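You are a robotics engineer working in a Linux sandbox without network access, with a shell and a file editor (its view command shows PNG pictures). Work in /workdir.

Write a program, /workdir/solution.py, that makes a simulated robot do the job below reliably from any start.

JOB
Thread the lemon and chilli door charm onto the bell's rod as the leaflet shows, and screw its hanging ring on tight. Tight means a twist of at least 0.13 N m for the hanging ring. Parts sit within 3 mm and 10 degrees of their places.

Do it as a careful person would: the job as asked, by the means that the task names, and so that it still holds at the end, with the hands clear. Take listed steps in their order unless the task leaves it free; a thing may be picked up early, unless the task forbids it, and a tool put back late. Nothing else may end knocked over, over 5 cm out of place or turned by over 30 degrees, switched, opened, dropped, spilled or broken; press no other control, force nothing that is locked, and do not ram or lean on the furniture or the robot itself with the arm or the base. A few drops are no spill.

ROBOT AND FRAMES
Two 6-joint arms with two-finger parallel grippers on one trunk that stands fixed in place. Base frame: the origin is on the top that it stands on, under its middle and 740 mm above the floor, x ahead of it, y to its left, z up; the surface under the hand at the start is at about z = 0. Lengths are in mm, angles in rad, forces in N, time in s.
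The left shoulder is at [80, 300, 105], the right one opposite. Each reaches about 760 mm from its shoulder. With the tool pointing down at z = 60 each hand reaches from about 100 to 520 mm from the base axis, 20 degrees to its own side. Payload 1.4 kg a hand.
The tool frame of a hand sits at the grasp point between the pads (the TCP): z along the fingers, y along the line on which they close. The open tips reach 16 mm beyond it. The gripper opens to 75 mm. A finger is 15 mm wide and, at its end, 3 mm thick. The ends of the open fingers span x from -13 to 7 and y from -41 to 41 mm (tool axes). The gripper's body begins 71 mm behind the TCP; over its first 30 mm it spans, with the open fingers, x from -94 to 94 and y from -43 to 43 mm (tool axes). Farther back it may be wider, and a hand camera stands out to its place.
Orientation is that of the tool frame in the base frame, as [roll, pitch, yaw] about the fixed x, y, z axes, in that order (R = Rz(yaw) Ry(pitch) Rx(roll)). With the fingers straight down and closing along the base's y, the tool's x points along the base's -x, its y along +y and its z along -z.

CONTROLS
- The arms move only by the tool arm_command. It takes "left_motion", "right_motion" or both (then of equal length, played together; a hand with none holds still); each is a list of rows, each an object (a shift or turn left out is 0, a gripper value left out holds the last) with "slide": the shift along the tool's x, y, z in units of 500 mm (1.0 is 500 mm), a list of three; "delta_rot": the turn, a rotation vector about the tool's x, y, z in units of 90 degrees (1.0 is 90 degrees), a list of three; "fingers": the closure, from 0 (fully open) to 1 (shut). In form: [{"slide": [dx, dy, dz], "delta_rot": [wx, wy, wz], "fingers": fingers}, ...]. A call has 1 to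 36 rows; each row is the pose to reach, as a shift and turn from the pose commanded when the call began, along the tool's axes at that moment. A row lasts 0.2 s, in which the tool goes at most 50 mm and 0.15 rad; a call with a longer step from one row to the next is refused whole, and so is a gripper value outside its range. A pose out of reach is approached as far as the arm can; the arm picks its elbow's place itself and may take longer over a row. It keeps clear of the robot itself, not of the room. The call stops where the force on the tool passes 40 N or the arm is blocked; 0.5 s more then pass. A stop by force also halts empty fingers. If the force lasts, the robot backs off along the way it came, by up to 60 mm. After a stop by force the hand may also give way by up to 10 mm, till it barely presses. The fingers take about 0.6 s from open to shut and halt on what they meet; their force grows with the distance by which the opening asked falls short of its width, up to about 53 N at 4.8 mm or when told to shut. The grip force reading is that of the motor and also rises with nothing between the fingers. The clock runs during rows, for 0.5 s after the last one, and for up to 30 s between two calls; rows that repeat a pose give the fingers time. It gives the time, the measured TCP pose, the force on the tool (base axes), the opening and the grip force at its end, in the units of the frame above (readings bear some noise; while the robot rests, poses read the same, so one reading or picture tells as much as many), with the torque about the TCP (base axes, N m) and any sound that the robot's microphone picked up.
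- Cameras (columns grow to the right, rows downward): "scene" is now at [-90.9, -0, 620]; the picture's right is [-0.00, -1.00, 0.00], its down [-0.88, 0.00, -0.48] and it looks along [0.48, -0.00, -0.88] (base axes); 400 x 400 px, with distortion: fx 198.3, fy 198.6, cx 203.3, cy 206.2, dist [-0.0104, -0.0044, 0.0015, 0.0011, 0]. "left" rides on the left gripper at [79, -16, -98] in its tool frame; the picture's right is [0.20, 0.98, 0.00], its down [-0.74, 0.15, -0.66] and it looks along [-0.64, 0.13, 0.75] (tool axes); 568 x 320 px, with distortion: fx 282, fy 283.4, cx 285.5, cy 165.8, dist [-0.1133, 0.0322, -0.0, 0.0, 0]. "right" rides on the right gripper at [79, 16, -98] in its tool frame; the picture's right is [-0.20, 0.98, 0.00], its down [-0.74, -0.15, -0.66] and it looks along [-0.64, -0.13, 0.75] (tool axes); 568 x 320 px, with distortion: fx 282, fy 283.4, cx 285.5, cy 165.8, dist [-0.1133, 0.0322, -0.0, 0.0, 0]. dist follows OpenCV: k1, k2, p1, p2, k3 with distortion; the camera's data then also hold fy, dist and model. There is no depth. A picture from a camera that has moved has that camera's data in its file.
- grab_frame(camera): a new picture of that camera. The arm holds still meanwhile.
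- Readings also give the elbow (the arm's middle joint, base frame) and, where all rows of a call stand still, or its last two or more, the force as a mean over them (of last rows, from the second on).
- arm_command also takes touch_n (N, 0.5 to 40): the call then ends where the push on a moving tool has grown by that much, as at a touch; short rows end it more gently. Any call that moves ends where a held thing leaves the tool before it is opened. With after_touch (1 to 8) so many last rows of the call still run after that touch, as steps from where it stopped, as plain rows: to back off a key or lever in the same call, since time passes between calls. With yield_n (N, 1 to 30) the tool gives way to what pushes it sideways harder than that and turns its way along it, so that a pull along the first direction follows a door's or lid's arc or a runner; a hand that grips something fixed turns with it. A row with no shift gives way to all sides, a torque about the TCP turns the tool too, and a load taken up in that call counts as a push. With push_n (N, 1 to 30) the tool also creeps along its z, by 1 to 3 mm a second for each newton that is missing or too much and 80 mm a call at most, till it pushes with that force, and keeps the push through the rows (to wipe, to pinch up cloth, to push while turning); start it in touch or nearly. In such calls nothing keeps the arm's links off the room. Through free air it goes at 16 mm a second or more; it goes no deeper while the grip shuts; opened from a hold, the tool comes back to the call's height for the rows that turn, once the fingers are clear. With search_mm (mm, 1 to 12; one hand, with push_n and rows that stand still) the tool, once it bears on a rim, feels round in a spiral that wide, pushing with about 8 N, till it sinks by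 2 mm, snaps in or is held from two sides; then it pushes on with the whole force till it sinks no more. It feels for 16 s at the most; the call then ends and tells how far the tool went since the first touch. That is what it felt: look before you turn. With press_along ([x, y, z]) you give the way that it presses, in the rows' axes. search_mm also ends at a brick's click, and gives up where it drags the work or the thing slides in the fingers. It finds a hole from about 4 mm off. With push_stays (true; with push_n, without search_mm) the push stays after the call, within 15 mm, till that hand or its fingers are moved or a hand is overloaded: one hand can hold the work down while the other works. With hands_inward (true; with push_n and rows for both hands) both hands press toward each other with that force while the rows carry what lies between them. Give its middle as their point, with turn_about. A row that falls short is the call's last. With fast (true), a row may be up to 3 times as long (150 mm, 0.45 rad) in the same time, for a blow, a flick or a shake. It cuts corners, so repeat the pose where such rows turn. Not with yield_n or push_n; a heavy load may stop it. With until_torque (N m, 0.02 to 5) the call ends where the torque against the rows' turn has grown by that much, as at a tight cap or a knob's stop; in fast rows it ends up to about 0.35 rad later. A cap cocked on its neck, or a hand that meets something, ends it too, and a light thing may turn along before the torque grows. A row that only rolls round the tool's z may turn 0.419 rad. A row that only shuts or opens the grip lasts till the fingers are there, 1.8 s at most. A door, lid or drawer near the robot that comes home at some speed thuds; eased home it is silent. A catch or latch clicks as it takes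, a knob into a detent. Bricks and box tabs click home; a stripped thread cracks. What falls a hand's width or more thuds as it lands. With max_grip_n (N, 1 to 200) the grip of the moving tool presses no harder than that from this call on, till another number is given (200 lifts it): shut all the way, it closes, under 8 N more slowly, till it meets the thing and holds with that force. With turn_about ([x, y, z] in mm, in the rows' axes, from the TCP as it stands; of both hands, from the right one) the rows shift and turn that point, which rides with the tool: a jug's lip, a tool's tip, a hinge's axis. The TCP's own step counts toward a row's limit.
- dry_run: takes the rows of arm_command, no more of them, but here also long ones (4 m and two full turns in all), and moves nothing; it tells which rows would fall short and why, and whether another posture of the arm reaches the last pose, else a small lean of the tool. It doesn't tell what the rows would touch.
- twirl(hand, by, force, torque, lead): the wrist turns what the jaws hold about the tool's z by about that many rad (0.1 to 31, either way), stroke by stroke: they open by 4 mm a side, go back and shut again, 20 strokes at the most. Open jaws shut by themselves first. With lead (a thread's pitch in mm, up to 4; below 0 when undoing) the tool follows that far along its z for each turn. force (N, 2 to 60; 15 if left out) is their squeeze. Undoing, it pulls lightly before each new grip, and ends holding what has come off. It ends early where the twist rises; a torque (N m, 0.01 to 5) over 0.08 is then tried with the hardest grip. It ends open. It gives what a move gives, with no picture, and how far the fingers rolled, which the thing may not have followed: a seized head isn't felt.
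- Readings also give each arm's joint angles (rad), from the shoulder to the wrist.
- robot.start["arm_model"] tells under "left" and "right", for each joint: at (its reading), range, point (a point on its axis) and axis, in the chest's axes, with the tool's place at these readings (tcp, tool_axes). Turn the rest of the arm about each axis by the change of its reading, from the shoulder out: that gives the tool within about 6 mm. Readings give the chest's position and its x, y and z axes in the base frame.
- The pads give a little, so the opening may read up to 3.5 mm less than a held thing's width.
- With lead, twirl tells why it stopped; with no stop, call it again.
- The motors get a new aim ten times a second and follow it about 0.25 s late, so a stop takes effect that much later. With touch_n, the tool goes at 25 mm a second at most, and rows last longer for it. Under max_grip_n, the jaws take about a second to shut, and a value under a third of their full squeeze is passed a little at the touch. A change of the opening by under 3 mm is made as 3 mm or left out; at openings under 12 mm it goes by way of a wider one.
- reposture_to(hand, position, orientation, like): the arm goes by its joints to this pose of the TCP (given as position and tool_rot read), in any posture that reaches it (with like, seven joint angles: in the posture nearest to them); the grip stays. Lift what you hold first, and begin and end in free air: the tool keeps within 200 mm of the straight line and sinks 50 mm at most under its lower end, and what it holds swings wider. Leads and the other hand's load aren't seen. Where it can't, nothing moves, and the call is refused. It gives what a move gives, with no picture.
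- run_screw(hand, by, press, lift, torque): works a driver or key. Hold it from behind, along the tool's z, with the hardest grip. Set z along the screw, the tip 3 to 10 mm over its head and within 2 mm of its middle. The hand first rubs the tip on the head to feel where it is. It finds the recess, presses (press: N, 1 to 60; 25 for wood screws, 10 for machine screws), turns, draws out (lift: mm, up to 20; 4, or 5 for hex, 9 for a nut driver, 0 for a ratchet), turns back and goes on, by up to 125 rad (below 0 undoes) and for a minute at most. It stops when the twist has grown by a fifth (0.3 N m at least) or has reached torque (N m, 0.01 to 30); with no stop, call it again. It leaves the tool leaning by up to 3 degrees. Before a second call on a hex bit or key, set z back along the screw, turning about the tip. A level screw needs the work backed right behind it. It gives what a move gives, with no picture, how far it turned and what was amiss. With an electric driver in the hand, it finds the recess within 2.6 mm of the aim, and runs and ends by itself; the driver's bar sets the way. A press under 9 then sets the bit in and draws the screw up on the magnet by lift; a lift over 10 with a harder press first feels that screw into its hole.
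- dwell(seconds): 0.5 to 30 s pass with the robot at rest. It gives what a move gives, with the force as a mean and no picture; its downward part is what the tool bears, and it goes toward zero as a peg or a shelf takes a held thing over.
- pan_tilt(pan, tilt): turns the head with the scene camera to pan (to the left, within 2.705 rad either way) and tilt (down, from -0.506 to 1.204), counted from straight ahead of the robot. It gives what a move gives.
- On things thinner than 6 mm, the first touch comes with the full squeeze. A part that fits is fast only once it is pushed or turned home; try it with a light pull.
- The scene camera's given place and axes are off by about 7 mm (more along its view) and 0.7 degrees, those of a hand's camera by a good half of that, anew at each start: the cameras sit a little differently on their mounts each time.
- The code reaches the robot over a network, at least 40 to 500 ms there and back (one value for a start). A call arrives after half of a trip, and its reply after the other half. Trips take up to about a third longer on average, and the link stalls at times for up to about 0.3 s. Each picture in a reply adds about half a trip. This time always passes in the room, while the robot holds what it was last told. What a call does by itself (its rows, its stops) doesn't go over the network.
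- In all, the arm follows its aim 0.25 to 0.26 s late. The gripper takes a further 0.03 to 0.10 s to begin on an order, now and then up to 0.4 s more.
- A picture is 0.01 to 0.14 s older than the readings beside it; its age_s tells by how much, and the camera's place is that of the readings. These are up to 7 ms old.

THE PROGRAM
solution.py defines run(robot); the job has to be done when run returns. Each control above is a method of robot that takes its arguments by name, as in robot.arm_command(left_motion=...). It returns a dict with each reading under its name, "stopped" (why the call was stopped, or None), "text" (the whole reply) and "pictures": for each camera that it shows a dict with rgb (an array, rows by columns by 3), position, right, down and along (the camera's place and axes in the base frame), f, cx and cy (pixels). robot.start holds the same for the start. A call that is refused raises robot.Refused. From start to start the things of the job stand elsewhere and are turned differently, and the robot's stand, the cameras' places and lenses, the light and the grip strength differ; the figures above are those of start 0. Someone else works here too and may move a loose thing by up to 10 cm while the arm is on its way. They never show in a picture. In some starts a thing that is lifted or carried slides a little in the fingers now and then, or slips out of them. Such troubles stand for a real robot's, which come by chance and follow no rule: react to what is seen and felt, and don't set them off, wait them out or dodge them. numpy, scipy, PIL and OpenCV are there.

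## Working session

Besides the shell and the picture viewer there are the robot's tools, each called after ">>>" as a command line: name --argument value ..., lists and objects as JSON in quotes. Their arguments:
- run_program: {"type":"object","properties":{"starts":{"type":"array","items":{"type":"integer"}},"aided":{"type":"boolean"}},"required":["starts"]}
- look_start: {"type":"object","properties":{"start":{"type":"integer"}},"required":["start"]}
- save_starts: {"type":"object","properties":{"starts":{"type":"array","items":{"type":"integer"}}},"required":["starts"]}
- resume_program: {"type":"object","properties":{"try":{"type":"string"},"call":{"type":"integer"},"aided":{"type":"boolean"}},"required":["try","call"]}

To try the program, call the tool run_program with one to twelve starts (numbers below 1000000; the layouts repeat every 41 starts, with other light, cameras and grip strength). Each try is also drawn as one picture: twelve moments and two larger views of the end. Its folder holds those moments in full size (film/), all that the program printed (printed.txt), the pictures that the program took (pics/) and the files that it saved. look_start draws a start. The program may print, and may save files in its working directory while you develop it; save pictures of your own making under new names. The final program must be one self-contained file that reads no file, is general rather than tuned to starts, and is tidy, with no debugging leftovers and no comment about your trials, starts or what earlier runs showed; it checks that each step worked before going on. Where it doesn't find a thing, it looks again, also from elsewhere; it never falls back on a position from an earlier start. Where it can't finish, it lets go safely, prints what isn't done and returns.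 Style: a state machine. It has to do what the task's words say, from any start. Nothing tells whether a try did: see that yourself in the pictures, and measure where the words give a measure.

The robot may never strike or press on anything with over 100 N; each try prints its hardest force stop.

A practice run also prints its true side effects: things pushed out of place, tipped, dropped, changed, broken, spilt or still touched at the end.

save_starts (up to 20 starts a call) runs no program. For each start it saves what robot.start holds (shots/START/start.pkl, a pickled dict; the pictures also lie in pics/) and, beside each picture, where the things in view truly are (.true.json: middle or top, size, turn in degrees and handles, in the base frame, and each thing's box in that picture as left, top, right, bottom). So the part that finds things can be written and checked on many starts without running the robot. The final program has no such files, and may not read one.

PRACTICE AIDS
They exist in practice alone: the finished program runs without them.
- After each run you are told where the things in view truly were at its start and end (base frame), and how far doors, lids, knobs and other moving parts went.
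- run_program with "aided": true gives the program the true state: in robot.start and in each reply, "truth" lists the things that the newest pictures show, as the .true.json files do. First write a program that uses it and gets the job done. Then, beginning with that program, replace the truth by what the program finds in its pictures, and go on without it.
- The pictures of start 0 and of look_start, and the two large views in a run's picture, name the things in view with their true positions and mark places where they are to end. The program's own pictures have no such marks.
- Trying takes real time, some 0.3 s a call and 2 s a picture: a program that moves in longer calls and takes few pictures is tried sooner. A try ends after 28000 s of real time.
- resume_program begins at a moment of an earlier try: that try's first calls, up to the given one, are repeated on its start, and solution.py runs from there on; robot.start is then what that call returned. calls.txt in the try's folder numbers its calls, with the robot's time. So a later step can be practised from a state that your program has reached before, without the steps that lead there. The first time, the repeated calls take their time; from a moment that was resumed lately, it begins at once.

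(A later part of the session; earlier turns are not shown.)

```bash
cd /workdir; cat src/75_parts.py src/85_hands.py
```

```text
# ------------------------------------------------------------------------------ the small parts

def clutter(view, room):
    """A mask of what looks like a part and is none: leaflet, bell, threaded parts and robot."""
    width, height = LEAFLET_SIZE + 8
    card = mapped(room.leaflet @ LEAFLET_CARD, box([-width / 2, 0, 0], [width / 2, 1, height]))
    bell = [mapped(room.block, lathe((31, 20), (31, 30), (20, 58), (8, BELL_TOP + 3))),
            mapped(room.rod, lathe((5, BELL_TOP), (5, ROD_TOP + 3)))]
    feet = [box([-42, -106, 0], [42, 106, 22]) + arm.point[0] * [1, 1, 0] for arm in room.arms]
    balls = [balls_along([-15, 0, 0], [-15, 0, 400], 58, 12)]
    balls += [part.balls() + [0, 0, 0, 3] for part in room.threaded]
    for arm in room.arms:
        limbs = arm_balls(arm, arm.q[None])[0]
        own = norm(place(arm.tool() @ arm.lens) - place(view.pose)) < 1
        balls += [limbs[:8] if own else limbs + [0, 0, 0, 6],
                  balls_along(arm.point[0] * [1, 1, 0.3], arm.point[1], 60, 3)]
    return view.cover([card] + bell + feet, 1) | view.cover_balls(np.vstack(balls))


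def well_seen(view, points):
    """Whether points on the table lie near enough and are seen steeply enough."""
    sight = place(view.pose) - points
    return on_table(points) & (norm(sight) < 400) & (unit(sight)[..., 2] > 0.5)


def patch_depth(view, kind, free):
    """How many pixels each pixel lies inside (or outside) the patches of a kind's colour."""
    mask = grown(grown(((kind.shapes[0].colour(view.image) > 0.4) & free).astype(np.uint8), 1), -1)
    contours, tree = cv2.findContours(mask, cv2.RETR_CCOMP, cv2.CHAIN_APPROX_SIMPLE)
    for contour, links in zip(contours, tree[0] if contours else []):
        if links[3] >= 0 and (kind is not RING or cv2.contourArea(contour) < 25):
            cv2.fillPoly(mask, [contour], 1)
    inside, outside = (cv2.distanceTransform(m, cv2.DIST_L2, 5) for m in (mask, 1 - mask))
    return np.where(mask, inside - 0.5, 0.5 - np.minimum(outside, 99))


def core_match(view, depth, kind, poses):
    """How well the patches fit round a kind's core in each pose: 1 at best."""
    middles = mapped(poses, kind.core[:, :3])
    inside = view.pick(depth, view.pixels(middles)) / view.scale(middles)
    return 1 - np.mean(np.minimum(np.abs(inside - kind.core[:, 3]) / (kind.core[:, 3] + 2), 2), -1)


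def dark_spot(view, kind, middle):
    """The direction from a round part's middle to the darkest spot on it."""
    ways = unit(np.random.default_rng(0).normal(size=(3000, 3)))
    ways = ways[ways @ unit(place(view.pose) - middle) > 0.55]
    level, scale = np.log(view.image[..., 1] + 0.05), view.scale(middle)
    level = cv2.GaussianBlur(level, (0, 0), 1.5 * scale)
    dip = cv2.morphologyEx(level, cv2.MORPH_BLACKHAT, np.ones((2 * int(4.5 * scale) + 1,) * 2))
    return ways[np.argmax(view.pick(dip, view.pixels(middle + 0.92 * kind.half * ways)))]


def guesses_at(view, depth, kind, point, floor, rng):
    """A few likely poses of a part whose fattest place is seen near a point."""
    rests = rot(Z, np.arange(24) * 15 * DEG)[:, None] @ axes(kind.rests)
    heights = floor + place(kind.rests)[:, 2]
    sight = point - place(view.pose)
    poses = pose(rests, point + sight * ((heights - point[2]) / sight[2])[:, None])
    if kind.round:
        spotted = pose(swing(Z, dark_spot(view, kind, point)), point)
        return [poses[0, 0], spotted, *poses[:12:3, 2], *poses[::6, 1]]
    guesses = []
    for options in poses.transpose(1, 0, 2, 3):
        for size in (1, 1, 0.5, 0.3):
            best = options[np.argsort(-core_match(view, depth, kind, options))[:8]]
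            steps = rng.normal(0, size, (50, 8, 6)) * [5, 5, 0, 3 * DEG, 3 * DEG, 8 * DEG]
            options = np.concatenate([best, nudged(best, steps).reshape(-1, 4, 4)])
        guesses.append(options[np.argmax(core_match(view, depth, kind, options))])
    return [T for T in guesses if core_match(view, depth, kind, T) > 0.45]


def best_fit(kind, guesses, views, shift=(4, 4, 2.5)):
    """The part that fits best from any of the guesses; its score is its outline's support."""
    tilt = (15 if kind.round or kind is RING else 3) * DEG
    bodies = [Body(kind.shapes + kind.mouths, T, (*shift, tilt, tilt, 15 * DEG)) for T in guesses]
    for body in bodies:
        fit([body], views, (6, 5, 3, 2, 2))
    body = max(bodies, key=lambda body: body.support + body.closeness)
    return Part(kind, body.pose, body.support)


def spot_parts(view, room, rng):
    """All loose parts that a picture shows nearly whole."""
    free, parts = view.hidden == 0, []
    for kind in KINDS:
        depth, fat = patch_depth(view, kind, free), kind.core[0, 3]
        rows, columns = np.nonzero((depth > 1.5) & (depth >= cv2.dilate(depth, np.ones((9, 9)))))
        for k in np.argsort(-depth[rows, columns]):
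            pixel = np.array([columns[k], rows[k]])
            floor = room.floor(view.on_level(pixel, fat + 5)[0])
            point = view.on_level(pixel, floor + fat)[0]
            thickness = depth[rows[k], columns[k]] / view.scale(point)
            if not (view.pick(free, pixel) and 0.6 < thickness / fat < 1.45
                    and well_seen(view, point)):
                continue
            guesses = guesses_at(view, depth, kind, point, floor, rng)
            if not guesses:
                continue
            part = best_fit(kind, guesses, [view])
            if part.score > 0.55 and view.shows(view.pixels(part.balls()[:, :3])).mean() > 0.8:
                parts.append(part)
                free &= view.silhouette(kind.shapes, part.pose, 2) == 0
    return parts


def colour_shows(view, part):
    """Whether a picture has a part's colour where the part is taken to lie."""
    reach = part.kind.core[0, 3] / 2 if part.kind.round else 1.5
    points = mapped(part.pose, part.kind.core[:, :3])[:, None] + hoop(0 * Z, Z, reach, 6)
    return part.kind.shapes[0].colour(view.pick(view.image, view.pixels(points))).mean() > 0.3


def find_on_rod(view, room, kind, heights, yaws):
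    """The part that fits best on the rod at about one of the heights and yaws, or None."""
    height, yaw = grid(heights, yaws)
    poses = room.on_rod(height, yaw)
    like = np.where(view.hidden, 0, np.sign(kind.shapes[0].colour(view.image) - 0.4))
    overlap = np.array([like[view.cover_balls(balls) > 0].sum()
                        for balls in moved_balls(poses, kind.balls * [1, 1, 1, 0.75])])
    bodies = []
    while len(bodies) < 4 and overlap.max() > 0:
        k = np.argmax(overlap)
        overlap[(np.abs(height - height[k]) < 5) & (np.abs(wrap(yaw - yaw[k])) < 14 * DEG)] = 0
        bodies.append(Body(kind.shapes, poses[k], (1, 1, 3, DEG, DEG, 10 * DEG)))
        fit(bodies[-1:], [view], (8, 6, 4, 3, 2))
    body = max(bodies, key=lambda body: body.support + body.closeness, default=None)
    return Part(kind, body.pose, body.support) if body and body.support > 0.45 else None


def levelled(part):
    """A part's pose, set straight if it lies nearly as it would on a flat top."""
    up = part.pose[2, :3]
    rests = part.kind.rests[:1] @ look_alikes(part.kind, 1)
    best = rests[np.argmax(rests[:, 2, :3] @ up), 2, :3]
    if angle_between(best, up) > (9 if part.kind.round else 4) * DEG:
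        return part.pose
    return part.pose @ pose(swing(best, up))


class Scout:
    """Keeps track of the loose parts with the hands' cameras."""

    def __init__(self, rig):
        self.rig, self.room = rig, rig.room

    def view_of(self, target, distances, tilts, merit, first=None):
        """A picture of a point; merit rates the lines of sight.  None if no hand can take one.

        Unless an arm to try first is given, that is the one on the point's side.
        """
        first = first or self.room.arms[int(target[1] < 20)]
        for arm in (first, self.room.other(first)):
            self.rig.park(self.room.other(arm))
            q = self.rig.viewpoints(arm, target, distances, tilts, (12, 20), 15, 1000)
            sight = unit(target - place(arm.tool(q) @ arm.lens))
            q = self.rig.first_free(arm, q, merit(sight) - 0.15 * norm(q - arm.q))
            if q is not None:
                self.rig.travel(arm, q)
                return self.rig.look(arm)
        return None

    def peer(self, target, distances, tilts, merit=lambda sight: -2 * sight[:, 2]):
        """Look at a point on the table; returns the picture and the loose parts in it."""
        view = self.view_of(target, distances, tilts, merit)
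        return view, self.take_stock(view) if view else []

    def inspect_rod(self, step, arm):
        """Measure a step's part on the rod; None if it shows from no side."""
        room, sights = self.room, []
        heights = np.arange(step.seat, ROD_TOP + 4, 4)
        yaws = [0.0] if step.kind.round else np.arange(45) * 8 * DEG
        along = room.on_rod(step.seat, step.yaw or 0)[:3, 0]

        def merit(sight):
            value = -4 * np.abs(sight[:, 2] + 0.5)
            if sights:
                value += 2 * np.minimum(angle_between(sight[:, None], np.array(sights)).min(1), 0.8)
            return value - (step.yaw is not None) * np.abs(sight @ along)

        for _ in range(3):
            target = mapped(room.rod, step.seat * Z)
            view = self.view_of(target, (175, 230), (10, 50), merit, arm)
            if view is None:
                break
            sights.append(unit(target - place(view.pose)))
            part = find_on_rod(view, room, step.kind, heights, yaws)
            if part:
                return part
        return None

    def take_stock(self, view):
        """Bring the list of loose parts up to date with a picture; returns the parts seen."""
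        room = self.room
        view.hidden = view.hidden | clutter(view, room)
        found = spot_parts(view, room, self.rig.rng)

        def in_view(points):
            return well_seen(view, points) & view.shows(view.pixels(points), 1)

        def outdated(part):
            if any(new.kind is part.kind and norm(place(new.pose) - place(part.pose)) < 16
                   for new in found):
                return True
            return in_view(part.balls()[:, :3]).all() and not colour_shows(view, part)

        room.loose = [part for part in room.loose if not outdated(part)] + found
        room.seen |= in_view(TABLE_SPOTS[:, None] + hoop(8 * Z, Z, 35, 6)).all(axis=1)
        return found

    def search(self, kind, near):
        """Look over the table, outward from a point, till a part of that kind is known."""
        room = self.room
        left = room.gap(np.c_[TABLE_SPOTS + 40 * Z, 0 * TABLE_SPOTS[:, 0]][:, None]) > 5
        for _ in range(24):
            known = [part for part in room.loose if part.kind is kind]
            if known:
                return known
            if not (left & ~room.seen).any():
                break
            spot = np.argmin(np.where(left & ~room.seen, norm(TABLE_SPOTS - near), np.inf))
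            left[spot] = False
            self.peer(TABLE_SPOTS[spot], (270, 340), (-10, 25))
        room.seen[:] = False
        raise Setback(f"no {kind.name} is in sight")

    def inspect(self, part):
        """Measure a part in close pictures from different sides; returns it as measured."""
        kind, views, guesses, sights = part.kind, [], [], []

        def merit(sight):
            value = -1.0 * sight[:, 2]
            if sights:
                value += 2 * np.minimum(angle_between(sight[:, None], np.array(sights)).min(1), 0.8)
            if kind.round:
                value += 2 * ramp(np.abs(sight @ part.pose[:3, 2]), 0.4, 0.7)
            return value

        for _ in range(4):
            middle = part.balls()[:, :3].mean(axis=0)
            view, found = self.peer(middle, (190, 240), (-10, 32), merit)
            if view is None:
                break
            sights.append(unit(middle - place(view.pose)))
            same = [new for new in found
                    if new.kind is kind and norm(place(new.pose) - place(part.pose)) < 25]
            if same:
                part = same[0]
                views.append(view)
                guesses.append(part.pose)
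            elif part not in self.room.loose:
                break
            if same and len(views) >= 2:
                joint = best_fit(kind, guesses, views[-3:])
                if joint.score > 0.7:
                    part.pose, part.score = levelled(joint), joint.score
                    return part
        self.room.forget(part)
        raise Setback(f"the {kind.name} could not be measured")
# ------------------------------------------------------------------------------ handling parts

IN_HAND = (2.5, 0.4, 2.5, 2.5 * DEG, 7 * DEG, 2.5 * DEG)      # spread of a grasp, in tool axes
LOW_SHAKE = np.array([1.0, 1.0, 0.3])


class Hands:
    """Picks parts up, lays them down and threads them."""

    def __init__(self, rig, scout):
        self.rig, self.scout, self.room = rig, scout, rig.room

    def go_down(self, arm, above, near, goal):
        """Lower the tool to a goal close over the table."""
        arm.way_out = [near, above]
        if not self.rig.glide(arm, near, goal, mm=8, shake=LOW_SHAKE):
            raise Setback(f"the {arm.name} hand was stopped on its way down")
        miss = place(goal) - place(arm.tool())
        if norm(miss) > 0.9:
            self.rig.glide(arm, shifted(self.rig.aimed_at(arm), np.clip(miss, -2, 2)),
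                           shake=0.6 * LOW_SHAKE)

    def pick(self, part, reach):
        rig, arm, kind = self.rig, reach.arm, part.kind
        rig.park(self.room.other(arm))
        rig.travel(arm, arm.solve(reach.way[0]))
        rig.set_opening(arm, reach.opening)
        view = rig.look(arm).pin()
        body = Body(kind.shapes + kind.mouths, reach.frame, (3, 3, 1, 0.005, 0.005, 2 * DEG))
        fit([body], [view], (8, 6, 4, 3, 2))
        shift = body.pose @ inverse(reach.frame)
        if body.support < 0.55 or norm(place(body.pose) - place(reach.frame)) > 7:
            self.room.forget(part)
            self.scout.take_stock(view)
            raise Setback(f"the {kind.name} is not where it lay")
        above, near, goal = shift @ reach.way
        self.go_down(arm, above, near, goal)
        rig.grip(arm)
        if not -5 < arm.width - reach.width < 2:
            rig.set_opening(arm, reach.opening)
            self.room.forget(part)
            raise Setback(f"the fingers did not close on the {kind.name}")
        miss = (place(goal) - place(arm.tool())) @ axes(goal)
        arm.grasp = shifted(inverse(goal) @ body.pose, miss * [1, 0, 1])
        arm.load, arm.held_width = part, arm.width
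        self.room.loose.remove(part)
        rig.withdraw(arm)
        self.check_load(arm)

    def check_load(self, arm):
        if arm.width < arm.held_width - 4:
            raise Setback(f"the {arm.load.kind.name} slipped out of the fingers")

    def held_body(self, arm, slide=np.zeros(6)):
        """The held part; the hand's shadow may turn any of it nearly black."""
        kind = arm.load.kind
        shapes = [Shape(lambda rgb, lit=shape.colour: np.maximum(lit(rgb), shade(rgb)),
                        [shape.corners[piece] for piece in shape.pieces]) for shape in kind.shapes]
        spread = np.array(IN_HAND) * ([1, 1, 1, 0.3, 0.12, 0.3] if kind is LEMON else 1)
        return Body(shapes, arm.tool() @ nudged(arm.grasp, slide), spread, axes(arm.tool()))

    def measure_grasp(self, arm):
        """See in the hand's own camera how the part sits in the fingers."""
        self.check_load(arm)
        view, bodies = self.rig.look(arm).pin(), []
        for x, z, pitch in [(0, 0, 0), *itertools.product((-5, 5), (-4, 5), (-0.3, 0, 0.3))]:
            bodies.append(self.held_body(arm, np.array([x, 0, z, 0, pitch, 0])))
            fit(bodies[-1:], [view], (10, 7, 5, 3, 2))
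            if bodies[-1].support > 0.75:
                break
        body = max(bodies, key=lambda body: body.support)
        if body.support > 0.5:
            arm.grasp = inverse(arm.tool()) @ body.pose
        return body.support

    def lay_down(self, reach):
        rig, arm, part = self.rig, reach.arm, reach.arm.load
        rig.travel(arm, arm.solve(reach.way[0]))
        self.measure_grasp(arm)
        above, near, goal = reach.way
        lowest = min(np.min(balls[:, 2] - balls[:, 3]) for balls in (
            moved_balls(goal @ arm.grasp, part.kind.balls),
            moved_balls(goal, hand_balls(arm.side, arm.width))))
        goal = shifted(goal, (0.7 - lowest) * Z)
        self.go_down(arm, above, near, goal)
        self.check_load(arm)
        part.pose, arm.load = arm.tool() @ arm.grasp, None
        self.room.loose.append(part)
        rig.set_opening(arm, reach.opening)
        rig.withdraw(arm)

    def post_watcher(self, arm, tools):
        """Put the other hand's camera where it sees the rod's top across the own camera's view."""
        rig, watcher = self.rig, self.room.other(arm)
        tip = mapped(self.room.rod, ROD_TOP * Z)
        rig.set_opening(watcher, FULL_OPENING)
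        q = rig.viewpoints(watcher, tip, (175, 250), (35, 70), (10, 18), 22, 4000)
        sight = tip - place(watcher.tool(q) @ watcher.lens)
        own = heading(tip - place(tools[0] @ arm.lens))
        merit = (np.abs(np.sin(heading(sight) - own)) - norm(sight) / 400
                 - 1.5 * np.abs(unit(sight)[:, 2] + 0.12))
        busy = arm_balls(arm, arm.solve(tools)).reshape(-1, 4)
        post = rig.first_free(watcher, q, merit, busy)
        if post is None:
            raise Setback("there is no place from which to watch the rod")
        rig.travel(watcher, post)

    def sight_on_rod(self, arm, doubt):
        """Fit the held part and the rod in both hands' pictures, relative to the holding hand.

        The doubt is the spread of the rod's known place.
        """
        self.check_load(arm)
        room, watcher = self.room, self.room.other(arm)
        own, side = self.rig.look(arm).pin(), self.rig.look(watcher)
        side.spread, hidden = np.repeat([2, 0.4 * DEG], 3), side.hidden
        hand = [mapped(arm.tool(), piece) for piece in hand_pieces(arm.width)]
        part = self.held_body(arm)
        step = STEPS[len(room.threaded)]
        rod = Body(rod_shapes(min(step.seat - step.kind.half + 8, ROD_TOP - 9)), room.rod,
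                   (doubt, doubt, doubt, 0.03 * DEG, 0.03 * DEG, 1e-4))
        for margin, reaches in ((6, (9, 7, 5, 4)), (2, (3, 2, 2))):
            side.hidden = hidden | side.cover(hand, margin)
            side.pose = fit([part, rod], [own, side], reaches)[1]
        self.debug = own, side, part, rod
        if part.support < 0.45 or rod.support < 0.4:
            raise Setback(f"the {arm.load.kind.name} and the rod don't show as expected")
        arm.grasp, room.rod = inverse(arm.tool()) @ part.pose, rod.pose
        return part.pose

    def over_rod(self, arm, top):
        """The tool's pose that holds the part upright over the rod, turned as in top."""
        spot = mapped(self.room.rod, (ROD_TOP + TIP_GAP + arm.load.kind.half) * Z)
        return pose(axes(top), spot) @ inverse(arm.grasp)

    def line_up(self, arm, descent):
        """Bring the part's hole right over the rod's tip."""
        rig, kind = self.rig, arm.load.kind
        tool = self.over_rod(arm, descent.top)
        aside = -24 * descent.top[:3, 1] if kind in (GREEN, RED) else 4 * Z
        rig.travel(arm, arm.solve(shifted(tool, aside)))
        self.measure_grasp(arm)
        self.post_watcher(arm, shifted(tool, np.linspace(0, -descent.depth, 3)[:, None] * Z))
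        self.sight_on_rod(arm, 2.5)
        for _ in range(5):
            wanted = self.over_rod(arm, descent.top)
            rig.glide(arm, nudged(rig.aimed_at(arm), step_between(arm.tool(), wanted)), mm=8,
                      shake=0.9)
            held = self.sight_on_rod(arm, 0.6)
            miss = mapped(held, -kind.half * Z) - mapped(self.room.rod, ROD_TOP * Z)
            upright = angle_between(held[:3, 2], Z) < 2.5 * DEG
            if upright and norm(miss[:2]) < (0.6 if kind is RING else 1.1):
                return
        if norm(miss[:2]) > 1.3:
            raise Setback(f"the {kind.name} could not be lined up with the rod")

    def lower(self, arm, goal, wiggles=2):
        """Slide the held part down the rod.  Returns whether the hand got down to the goal."""
        for shake in [0.0] + wiggles * [np.array([1.8, 1.8, 0])]:
            if not self.rig.glide(arm, goal, mm=4, shake=shake):
                return False
            if arm.tool()[2, 3] < goal[2, 3] + 4:
                return True
        return False

    def thread(self, arm, descent):
        """Lower the lined-up part down the rod, and let go of it."""
        rig, part, top = self.rig, arm.load, self.rig.aimed_at(arm)
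        arm.way_out = [top]
        to_seat = (top @ arm.grasp)[2, 3] - STEPS[len(self.room.threaded)].seat
        depth = min(descent.depth, to_seat - 1)
        if not self.lower(arm, shifted(top, -min(depth, TIP_GAP + 8) * Z)):
            raise Setback(f"the {part.kind.name} did not go over the rod's tip")
        if depth > TIP_GAP + 8:
            self.lower(arm, shifted(top, -depth * Z))
        rig.set_opening(arm, arm.held_width + LET_GO + 1)
        self.hand_over_to_rod(arm)
        rig.withdraw(arm)

    def hand_over_to_rod(self, arm):
        """Note that the part which was held should now sit on the rod."""
        part, arm.load = arm.load, None
        yaw = self.room.yaw_of(arm.tool() @ arm.grasp)
        part.pose = self.room.on_rod(STEPS[len(self.room.threaded)].seat, yaw)
        self.room.threaded.append(part)

    def adjust(self, reach):
        """Take a threaded part again, and turn it or push it down."""
        rig, arm = self.rig, reach.arm
        above, taken, brought, away = reach.way
        rig.park(self.room.other(arm))
        rig.set_opening(arm, reach.opening)
        rig.travel(arm, arm.solve(above))
        arm.way_out = [above]
        if not self.lower(arm, taken, 0):
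            raise Setback(f"the {arm.name} hand was stopped on its way down")
        rig.grip(arm)
        try:
            self.lower(arm, brought)
            arm.way_out = [away]
        finally:
            rig.set_opening(arm, reach.opening)
        rig.withdraw(arm)

    def put_away(self, arm):
        """Let go of what is in the fingers close over an open spot of the table."""
        part, rig = arm.load, self.rig
        rig.park(self.room.other(arm))
        spots = self.room.open_spots(part, 70, unseen=True)
        R = tool_axes(heading(spots - arm.point[0]), 10 * DEG)
        balls = moved_balls(pose(tool_axes(0, 10 * DEG)) @ arm.grasp, part.kind.balls)
        goals = pose(R, spots + max(np.max(balls[:, 3] - balls[:, 2]) + 2, 19) * Z)
        above = arm.solve(shifted(goals, (SAFE_HEIGHT + 20) * Z))
        q = rig.first_free(arm, above, ease(arm, above) - norm(spots - place(arm.tool())) / 400)
        if q is None:
            raise Setback(f"there is no room to put the {part.kind.name} down")
        rig.travel(arm, q)
        arm.way_out = [arm.tool(q)]
        rig.glide(arm, shifted(arm.tool(q), -(SAFE_HEIGHT + 20) * Z), mm=8)
        part.pose, arm.load = arm.tool() @ arm.grasp, None
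        rig.set_opening(arm, FULL_OPENING)
        self.room.forget(part)
        rig.withdraw(arm)
```

```bash
cd /workdir; cat src/80_plan.py; cat dev/j.py dev/hooks.py mk.sh build.py
```

```text
# ------------------------------------------------------------------------------ planning grasps

# Ways to hold a part: the tool's pose in the part's frame, the part's width there, and a cost.
Grips = namedtuple("Grips", "tool width cost")
# A free way to a place on the table: the tool's poses from above down to it, and the opening.
Reach = namedtuple("Reach", "arm frame way width opening")
# A free way down the rod: the part's pose over its top, and how far it can be lowered from there.
Descent = namedtuple("Descent", "merit top depth")

PAD = np.array([0.5, 0, 10.0])        # the spot of the fingertips that meets a small part
HOVER = 62.0                          # how high over a part the hand starts down to it
TIP_GAP = 8.0                         # how high over the rod's tip a part is lined up
MOST_FALL = 58.0                      # how far a part may slide down the rod by itself
LEEWAY = 0.035                        # how far plans keep from the joints' limits
LET_GO = 12.0                         # how much wider than a threaded part the fingers open


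def grips_for(kind):
    def across(point, spin, tilts, width, cost=0.0, pad=PAD, lean=0.0):
        R = rot(Y, lean * DEG) @ tool_axes(spin * DEG, np.arange(*tilts, 5) * DEG)
        return [(T, width, cost) for T in pose(R, point - turned(R, pad))]

    if kind is RING:
        rows = [row for lean in (0, -20, 20, -40, 40)
                for row in across(20.8 * Z, 90, (35, 150), 29.8, abs(lean) / 25, lean=lean)]
        rows += [row for off in (-24, -12, 12, 24)
                 for row in across(20.8 * Z, 90 + off, (35, 115),
                                   5.6 + 24.2 * np.cos(off * DEG), abs(off) / 12)]
        rows += [row for spin in (50, 70, 90, 110, 130)
                 for row in across(0 * Z, spin, (85, 150), 14.9, 1 + abs(spin - 90) / 40)]
    elif kind is LEMON:
        rows = across(0 * Z, 90, (-80, 101), 45.0, pad=np.array([-2.0, 0, 4]))
    elif kind is BEAD:
        rows = across(0 * Z, 90, (-80, 101), 23.0)
    else:
        rows = [row for spin in (0, 180) for tilts in ((-25, 50), (155, 230))
                for row in across(0.35 * Y, spin, tilts, 16.6)]
    return Grips(*map(np.array, zip(*rows)))


def ease(arm, q, least=LEEWAY):
    """A merit from 0 down for keeping off the joints' limits; hopeless where too near."""
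    leeway = arm.leeway(q)
    stretch = ramp(norm(place(arm.reading(q)) - arm.point[1]), 420, 650)
    return np.where(leeway > least, -2 * ramp(leeway, 0.25, LEEWAY) ** 2 - stretch, -np.inf)


def best_first(merit, most):
    """The indices of the most promising entries of an array, the best first."""
    order = np.argsort(-merit, axis=None)[:most]
    return [np.unravel_index(k, merit.shape) for k in order if np.isfinite(merit.flat[k])]


class Planner:
    """Finds ways to bring one step's part onto the rod.  The idle arm is taken to be parked."""

    def __init__(self, room, step):
        self.room, self.step, self.kind = room, step, step.kind
        self.grips = grips_for(step.kind)
        self.onward = {arm: np.array([self.descent(arm, tool, width).merit for tool, width
                                      in zip(self.grips.tool, self.grips.width)])
                       for arm in room.arms}

    def gap(self, arm, tools, width, part=None, carried=None):
        """The room to spare round the arm; carried is the part's pose in the tool frame."""
        return self.room.spare(arm, arm.solve(tools), width, [part],
                               None if carried is None else moved_balls(carried, self.kind.balls))

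    def descent(self, arm, grip, width, leeway=LEEWAY):
        """The best way down the rod with a grip."""
        step = self.step
        spins = np.arange(24) * 15 * DEG if step.yaw is None else np.array([step.yaw])
        top = ROD_TOP + TIP_GAP + self.kind.half
        full = top - step.seat
        depths = np.linspace(0, full, int(full / 12) + 2)
        tops = self.room.on_rod(top, spins)
        tools = shifted((tops @ grip)[:, None], -depths[:, None] * Z)
        q = arm.solve(tools)
        along = np.minimum.accumulate(ease(arm, q, leeway), axis=1) - 1.2 * np.abs(q[:, :1, 5])
        needed = np.argmax(full - depths <= (0 if self.kind is RING else MOST_FALL))
        best = Descent(-np.inf, None, 0.0)
        for (k,) in best_first(along[:, needed], 3):
            free = np.isfinite(along[k]) & (self.gap(arm, tools[k], width + LET_GO) > 0)
            last = np.argmin(np.r_[free, False]) - 1
            merit = along[k, last] - (full - depths[last]) / 30
            if last >= needed and merit > best.merit:
                best = Descent(merit, tops[k], depths[last])
        return best

    def regrip(self, part):
        """A way to take a threaded part again and bring it to its seat, or nearer; else None."""
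        turn = 0 if self.kind.round else wrap(self.step.yaw - self.room.yaw_of(part.pose))
        yaws = self.room.yaw_of(part.pose) + np.arange(24 if self.kind.round else 1) * 15 * DEG
        top = ROD_TOP + TIP_GAP + self.kind.half
        for share in (1, 0.5, 0.25):
            heights = [top, part.pose[2, 3], self.step.seat, top]
            turns = share * turn * np.array([0, 0, 1, 1])
            frames = np.array([self.room.on_rod(heights, yaw + turns) for yaw in yaws])
            tools = frames[:, None] @ self.grips.tool[:, None]
            merit = np.array([ease(arm, arm.solve(tools)).min(axis=-1) for arm in self.room.arms])
            for a, f, g in best_first(merit, 30):
                arm, way, width = self.room.arms[a], tools[f, g], self.grips.width[g]
                path = np.concatenate([straight_line(A, B, 12, 0.15) for A, B in zip(way, way[1:])])
                if self.gap(arm, path, width + LET_GO, part).min() > 0:
                    return Reach(arm, frames[f, 1], way, width, width + LET_GO)
        return None

    def way_down(self, arm, part, frame, tool, width):
        """A free way to the part as it would lie at frame; None if there is none."""
        own = moved_balls(frame, self.kind.balls)
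        for lift, spare in itertools.product(np.arange(5), (16, 10, 6)):
            goal, opening = shifted(tool, lift * Z), min(width + spare, FULL_OPENING)
            if all(self.gap(arm, goal[None], w, part)[0] > 0 for w in (width, opening + 3)):
                break
        else:
            return None
        fingers = moved_balls(goal, hand_balls(arm.side, width + 3))
        if ball_gap(fingers[None], own)[0] < -0.3:
            return None
        near = shifted(goal, 16 * Z)
        for turn in (0, 15 * DEG, 30 * DEG):
            R = axes(goal) @ rot(-Y, -turn)
            above = pose(R, place(near) - R[:, 2] * (HOVER - 16) / max(-R[2, 2], 0.7))
            path = np.concatenate([straight_line(goal, near, 8.1, 1),
                                   straight_line(near, above, 15, 0.15)])
            if (arm.leeway(arm.solve(path)).min() > 0.03
                    and self.gap(arm, path, opening + 3, part).min() > 0
                    and self.gap(arm, path[1:], width, part, inverse(goal) @ frame).min() > 0):
                return Reach(arm, frame, [above, near, goal], width, opening)
        return None

    def low_merit(self, arm, tools):
        """A merit for tool poses at the table, as far as the arm alone decides."""
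        lowest = mapped(tools, FINGER_BALLS[:, :3])[..., 2].min(axis=-1) - place(tools)[..., 2]
        steep = (tools[..., 2, 2] < -0.6) & (np.abs(tools[..., 2, 1]) < 0.6) & (lowest > -17)
        merit = np.full(tools.shape[:-2], -np.inf)
        merit[steep] = ease(arm, arm.solve(tools[steep])) - 3 * np.abs(tools[steep][:, 2, 1])
        return merit - 2 * ramp(tools[..., 2, 2], -0.9, -0.7)

    def picks(self, part, bonus, most):
        """Free ways to a part with their merits, the best first."""
        T = part.pose
        if self.kind.round:
            T = pose(rot(Z, heading(T[:3, 2]) + np.pi / 2) @ rot(X, angle_between(Z, T[:3, 2])),
                     place(T))
        frames = T @ look_alikes(self.kind, 24)
        tools = frames[:, None] @ self.grips.tool
        merit = np.array([self.low_merit(arm, tools) + bonus[arm] - self.grips.cost
                          for arm in self.room.arms])
        found = []
        for a, f, g in best_first(merit, 400):
            arm, width = self.room.arms[a], self.grips.width[g]
            reach = self.way_down(arm, part, frames[f], tools[f, g], width)
            if reach:
                shortfall = (place(reach.way[-1]) - place(tools[f, g]))[2] / 4
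                narrow = (16 - reach.opening + reach.width) / 8
                found.append((merit[a, f, g] - shortfall - narrow, reach))
                if len(found) == most:
                    break
        return sorted(found, key=lambda pick: -pick[0])

    def pick_for_rod(self, part):
        """The best way to take a part so that it can go straight onto the rod, with its merit."""
        return (self.picks(part, self.onward, 8) + [(-np.inf, None)])[0]

    def rest_places(self, part):
        """Poses on the open table from which a part may go to the rod: frames and merits."""
        spots = self.room.open_spots(part, 62 if self.kind in (GREEN, RED) else 48)
        rests = self.kind.rests[[0, 2] if self.kind is LEMON else [0]]
        turns = pose(rot(Z, np.arange(24) * 15 * DEG))[:, None] @ rests
        poses = shifted(turns.reshape(-1, 4, 4)[None], spots[:, None]).reshape(-1, 4, 4)
        frames = poses[:, None] @ look_alikes(self.kind, 2)
        ways = [(arm, g, onward[g]) for arm, onward in self.onward.items()
                for g in np.flatnonzero(np.isfinite(onward) & (self.grips.cost == 0))]
        merit = np.array([self.low_merit(arm, frames @ self.grips.tool[g]) + onward
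                          for arm, g, onward in ways]).reshape(len(ways), *frames.shape[:2])
        checked = {}

        def leads_on(k):
            if k not in checked:
                checked[k] = any(self.way_down(ways[w][0], part, frames[k, f],
                                               frames[k, f] @ self.grips.tool[ways[w][1]],
                                               self.grips.width[ways[w][1]])
                                 for w, f in best_first(merit[:, k], 1))
            return checked[k]

        return frames, merit.max(axis=(0, 2), initial=-np.inf), leads_on

    def set_down(self, arm, part, grip, width, places):
        """The best way to lay the held part down in one of the places, with its merit."""
        frames, onward, leads_on = places
        merit, hopeful = np.full(frames.shape[:2], -np.inf), np.isfinite(onward)
        way = norm(place(frames[hopeful]) - place(part.pose))
        merit[hopeful] = (self.low_merit(arm, frames[hopeful] @ grip) + onward[hopeful, None]
                          - way / 800)
        for k in best_first(merit, 40):
            reach = leads_on(k[0]) and self.way_down(arm, part, frames[k], frames[k] @ grip, width)
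            if reach:
                return merit[k], reach
        return -np.inf, None

    def pick_for_table(self, part):
        """The best way to take a part so that it can be laid down better, with its merit."""
        places, best = self.rest_places(part), (-np.inf, None)
        for merit, reach in self.picks(part, {arm: 0 for arm in self.room.arms}, 40):
            grip = inverse(reach.frame) @ reach.way[-1]
            merit += self.set_down(reach.arm, part, grip, reach.width, places)[0]
            if merit > best[0]:
                best = merit, reach
        return best
RESUME=None   # (try, tag, call)
def _log(job,name):
    f=getattr(Job,name)
    def g(s):
        R=s.rig.robot; t,c=R.t,time.process_time()
        try: r=f(s)
        except Setback as e:
            print(f'{R.t:5.0f} #{len(R.log)+R.base} {name} FAILED',{k:v for k,v in R.reply.items() if 'sound' in k or 'heard' in k} or ''); raise
        room=s.room; x=''
        if name=='calibrate': x=f'{place(room.block)} '+' '.join(str((a.calibration[:6]/DEG).round(1)) for a in room.arms)+f' board {room.board is not None and place(room.board).round()} tray {room.tray is not None and place(room.tray).round()} leaf {place(room.leaflet).round()}'
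        if name=='find': q=s.reach; x=f'{versus(R,s.part.kind,s.part.pose)} {s.part.score:.2f} {q.arm.name} {azt(q.way[-1])} w{q.width:.0f}+{q.opening-q.width:.0f}'
        if name=='pick': a=s.reach.arm; x=f'w {a.width} {versus(R,s.part.kind,a.tool()@a.grasp)}'
        if name=='line_up' and r is State.THREAD: x=f'{azt(s.reach.arm.tool())} depth {s.descent.depth:.0f}'
        if name=='check': p=room.threaded[-1]; x=f'{versus(R,p.kind,p.pose)} {p.score:.2f} z {p.pose[2,3]:.1f} yaw {room.yaw_of(p.pose)/DEG:.1f} {R.ths("bell rod")}'
        print(f'{R.t:5.0f} #{len(R.log)+R.base} {name} [{R.t-t:.0f}s cpu {time.process_time()-c:.0f}] {x}')
        if name in('calibrate','check','run_down','tighten','lay_down'):
            tag=len(R.log)+R.base; snapshot(s.rig,tag,dict(state=r.name,arm=s.reach and s.reach.arm.name,**{k:getattr(s,k) for k in('count','facing','tight','last_seen')}))
        return r
    setattr(Job,name,g)
for _s in State:
    if _s is not State.DONE: _log(Job,_s.name.lower())
def _ring(s,r):
    R=s.rig.robot; t=(R.th('hanging ring') or [None])[0]; C=sorted(R.th('resin chilli'),key=lambda t:-t['centre'][2]); B=(R.th('bell rod') or [None])[0]
    print(f'   ring {s.ring.pose[2,3]-6.5:.1f} gap {s.gap_below():.1f} yaw {heading(s.ring.pose[:3,0])/DEG:.0f} az {(s.azimuth-s.middle)/DEG:.0f} xy {place(s.ring.pose)[:2].round(1)} chilli {heading(s.chilli.pose[:3,0])/DEG:.0f} turn {r and round(r/DEG)}',*(['|',t['foot_top_z'][0],t['yaw'],t['tilt'],[int(c['yaw']) for c in C],B and B['yaw']] if t else []))
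watch(Screwing,'sight',_ring)
watch(Screwing,'stroke',lambda s,r,*a:print(f'   stroke {np.round(a,2)} twist {r and round(r,2)}'))
_fr=find_on_rod
def find_on_rod(view,room,kind,heights,yaws):
    p=_fr(view,room,kind,heights,yaws)
    if len(heights)>1 or p is None or (kind is RING and len(SHEET)%4==0) or len(yaws)>1: sheet([draw(view,[(kind.shapes,p.pose)] if p else [],mapped(room.rod,heights[0]*Z),62,280)],f'{kind.name[:5]} {p and round(p.score,2)}')
    return p
@recorded
def run(robot):
    if not RESUME: job=Job(robot); job.rig.first=robot.start; return job.run()
    rig=restore(robot,f'/workdir/runs/{RESUME[0]}/state_{RESUME[1]}.pkl',RESUME[2]); job=Job(robot); job.rig=rig; job.room=rig.room; job.scout=Scout(rig); job.hands=Hands(rig,job.scout)
    d=dict(rig.extra or {}); d.update(RESUME[3] if len(RESUME)>3 else {}); first=State[d.pop('state')]; a=d.pop('arm'); job.reach=a and Reach(rig.arms[a=='right'],None,None,None,None); vars(job).update(d)
    job.survey=lambda:first; job.run()
import pickle, time, traceback, sys
np.set_printoptions(precision=2, suppress=True, linewidth=170)
class Recorder:
    def __init__(s, robot): s._r=robot; s.start=robot.start; s.Refused=robot.Refused; s.log=[]; s.truth={}; s.t=0; s.base=0; s.last=[]; s.reply={}; s.see(robot.start)
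    def see(s, r):
        s.t=r.get('t',s.t)
        if r.get('truth'): s.last=r['truth']
    def __getattr__(s, n):
        f=getattr(s._r,n)
        def g(**k):
            r=f(**k); s.log.append((n,k,{a:b for a,b in r.items() if a not in('text',) or n!='arm_command' or r.get('stopped') or 'sound' in b or 'heard' in b})); s.see(r); s.reply=r; return r
        return g
    def th(s,name): return [t for t in s.last if t['name']==name]
    def ths(s,*names): return ' | '.join(f"{t['name'].split()[-1]} {t['centre']} y{t['yaw']} t{t['tilt']}" for n in names for t in s.th(n))
    def save(s): pickle.dump(dict(start=s.start,log=s.log),open('log.pkl','wb'))
def recorded(f):
    def run(robot):
        r=Recorder(robot); t=time.time()
        try: f(r)
        except Exception: print(traceback.format_exc()[-1500:])
        finally: r.save(); print('calls',len(r.log),'t',r.t,'real',round(time.time()-t),'cpu',round(time.process_time()))
    return run
NAMES={'coal bead':'coal bead','lemon':'resin lemon','green chilli':'resin chilli','red chilli':'resin chilli','hanging ring':'hanging ring'}
CENTRE={'coal bead':[0,0,0],'lemon':[0,0,0],'green chilli':[3.6,2.,0],'red chilli':[3.6,2.,0],'hanging ring':[0,0,14.6]}
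def versus(robot,kind,T):
    c=mapped(T,CENTRE[kind.name]); ts=robot.th(NAMES[kind.name]) if hasattr(robot,'last') else []
    if not ts: return f'{kind.name[:5]} {c.round(0)} ?'
    t=min(ts,key=lambda t:norm(c-t['centre'])); s=f"{kind.name[:5]} {c.round(0)} err {(c-t['centre']).round(1)} tilt {angle_between(T[:3,2],Z)/DEG:.0f}/{t['tilt']}"
    return s+('' if kind.round else f" yaw {wrap(heading(T[:3,0])-t['yaw']*DEG)/DEG:.0f}")
def azt(T): return f"az{wrap(heading(T[:3,1])-np.pi/2)/DEG:.0f} t{np.arctan2(-T[2,0],-T[2,2])/DEG:.0f} r{np.arcsin(T[2,1])/DEG:.0f}"
def snapshot(rig,tag,extra=None):
    P=lambda p:(p.kind.name,p.pose,p.score); room=rig.room
    d=dict(extra=extra,start=rig.first,gains=rig.gains,room={k:getattr(room,k) for k in('block','rod','board','tray','leaflet','seen')},loose=[P(p) for p in room.loose],threaded=[P(p) for p in room.threaded],
           arms=[dict(cal=a.calibration,load=a.load and P(a.load),**{k:getattr(a,k) for k in('aim','read','q','width','grasp','held_width','way_out')}) for a in rig.arms])
    pickle.dump(d,open(f'state_{tag}.pkl','wb'))
def restore(robot,f,base=0):
    d=pickle.load(open(f,'rb')); robot.start=d['start']; robot.base=base; rig=Rig(robot); rig.first=d['start']; rig.extra=d.get('extra'); K={k.name:k for k in KINDS}; P=lambda p:Part(K[p[0]],p[1],p[2])
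    vars(rig.room).update(d['room']); rig.room.loose=[P(p) for p in d['loose']]; rig.room.threaded=[P(p) for p in d['threaded']]
    for a,s in zip(rig.arms,d['arms']): a.set_calibration(s.pop('cal')); l=s.pop('load'); a.load=l and P(l); vars(a).update(s)
    return rig
def quick(robot,k):
    rig=Rig(robot); rig.first=robot.start; room=rig.room; import json,glob
    T={t['name']:t for f in glob.glob(f'/workdir/shots/{k}/pics/*.true.json') for t in json.load(open(f))['things']}
    F=lambda n:pose(rot(Z,T[n]['yaw']*DEG),[*T[n]['centre'][:2],0])
    room.block=room.rod=F('threading block'); room.board=F('lemon board'); room.tray=F('chilli tray'); room.leaflet=F('charm leaflet')
    for a,c in zip(rig.arms,pickle.load(open(f'/workdir/dev/cal_start{k}.pkl','rb'))): a.set_calibration(c)
    return rig
def draw(view,items,at=None,r=None,px=400,gam=.8):
    im=(255*np.clip(view.image*.6,0,1)**gam).astype(np.uint8); im[view.hidden>0]=im[view.hidden>0]*[1,.8,1]
    c=view.pixels(np.array(at,float)); rr=r*view.scale(np.array(at,float)); k=px/(2*rr); o=c-rr
    im=cv2.warpAffine(im,np.array([[k,0,(.5-o[0])*k-.5],[0,k,(.5-o[1])*k-.5]]),(px,px),flags=cv2.INTER_CUBIC)
    for shapes,T in items:
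        for sh in shapes:
            p,u,n=view.outline(sh,T)
            if not len(p): continue
            m,c=view.edges(u,n,sh.colour,2)
            for a,cc,mm in zip((u-o+.5)*k-.5,c,m): cv2.circle(im,tuple(int(v) for v in np.rint(a*4)),3,(0,255,255) if cc>.25 and abs(mm)<1.2 else (255,0,255),-1,cv2.LINE_AA,2)
    return np.ascontiguousarray(im[::-1,::-1,::-1])
SHEET=[]
def sheet(ims,label='',cols=6):
    for im in ims: cv2.putText(im,f'{len(SHEET)} {label}',(3,13),0,.45,(0,0,255),1); SHEET.append(im)
    o=SHEET+[SHEET[0]*0]*(-len(SHEET)%cols)
    for j in range(0,len(o),24): cv2.imwrite(f'sheet{j//24}.png',np.vstack([np.hstack(o[i:i+cols]) for i in range(j,min(j+24,len(o)),cols)]))
def watch(cls,name,after):
    f=getattr(cls,name)
    def g(s,*a,**k):
        try: r=f(s,*a,**k)
        except Setback as e:
            try: after(s,None,*a,**k)
            except Exception: pass
            raise
        after(s,r,*a,**k); return r
    setattr(cls,name,g)
def _sight(s,r,arm,*a):
    own,side,part,rod=s.debug; tip=mapped(rod.pose,ROD_TOP*Z); k=arm.load.kind
    print('   sight',f'{part.support:.2f} {rod.support:.2f}',part.matched.round(),rod.matched.round(),'miss',(mapped(part.pose,-k.half*Z)-tip).round(1),'lean',(part.pose[:2,2]/DEG).round(1),'tip',tip.round(1))
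    if r is None or min(part.support,rod.support)<.7: sheet([draw(v,[(b.shapes,b.pose) for b in(part,rod)],(tip+place(part.pose))/2,55 if k in(GREEN,RED) else 45,280) for v in(own,side)],k.name[:5])
watch(Hands,'sight_on_rod',_sight)
#!/bin/sh
# dev build; optional argument: the RESUME tuple
cd /workdir; { echo "RESUME=${1:-None}"; tail -n +2 dev/j.py; } > dev/jr.py; python build.py jr; python -c "import solution"
import glob,sys
def source(): return '\n\n\n'.join(open(f).read().strip('\n') for f in sorted(glob.glob('/workdir/src/*.py')))+'\n'
if __name__=='__main__':
    s=source(); open('/workdir/dev/S.py','w').write(s)
    if len(sys.argv)>1:
        if sys.argv[1]=='final': open('/workdir/solution.py','w').write(s)
        else: open('/workdir/solution.py','w').write(s+'\n\n'+open('/workdir/dev/hooks.py').read()+'\n\n'+open(f'/workdir/dev/{sys.argv[1]}.py').read())
```

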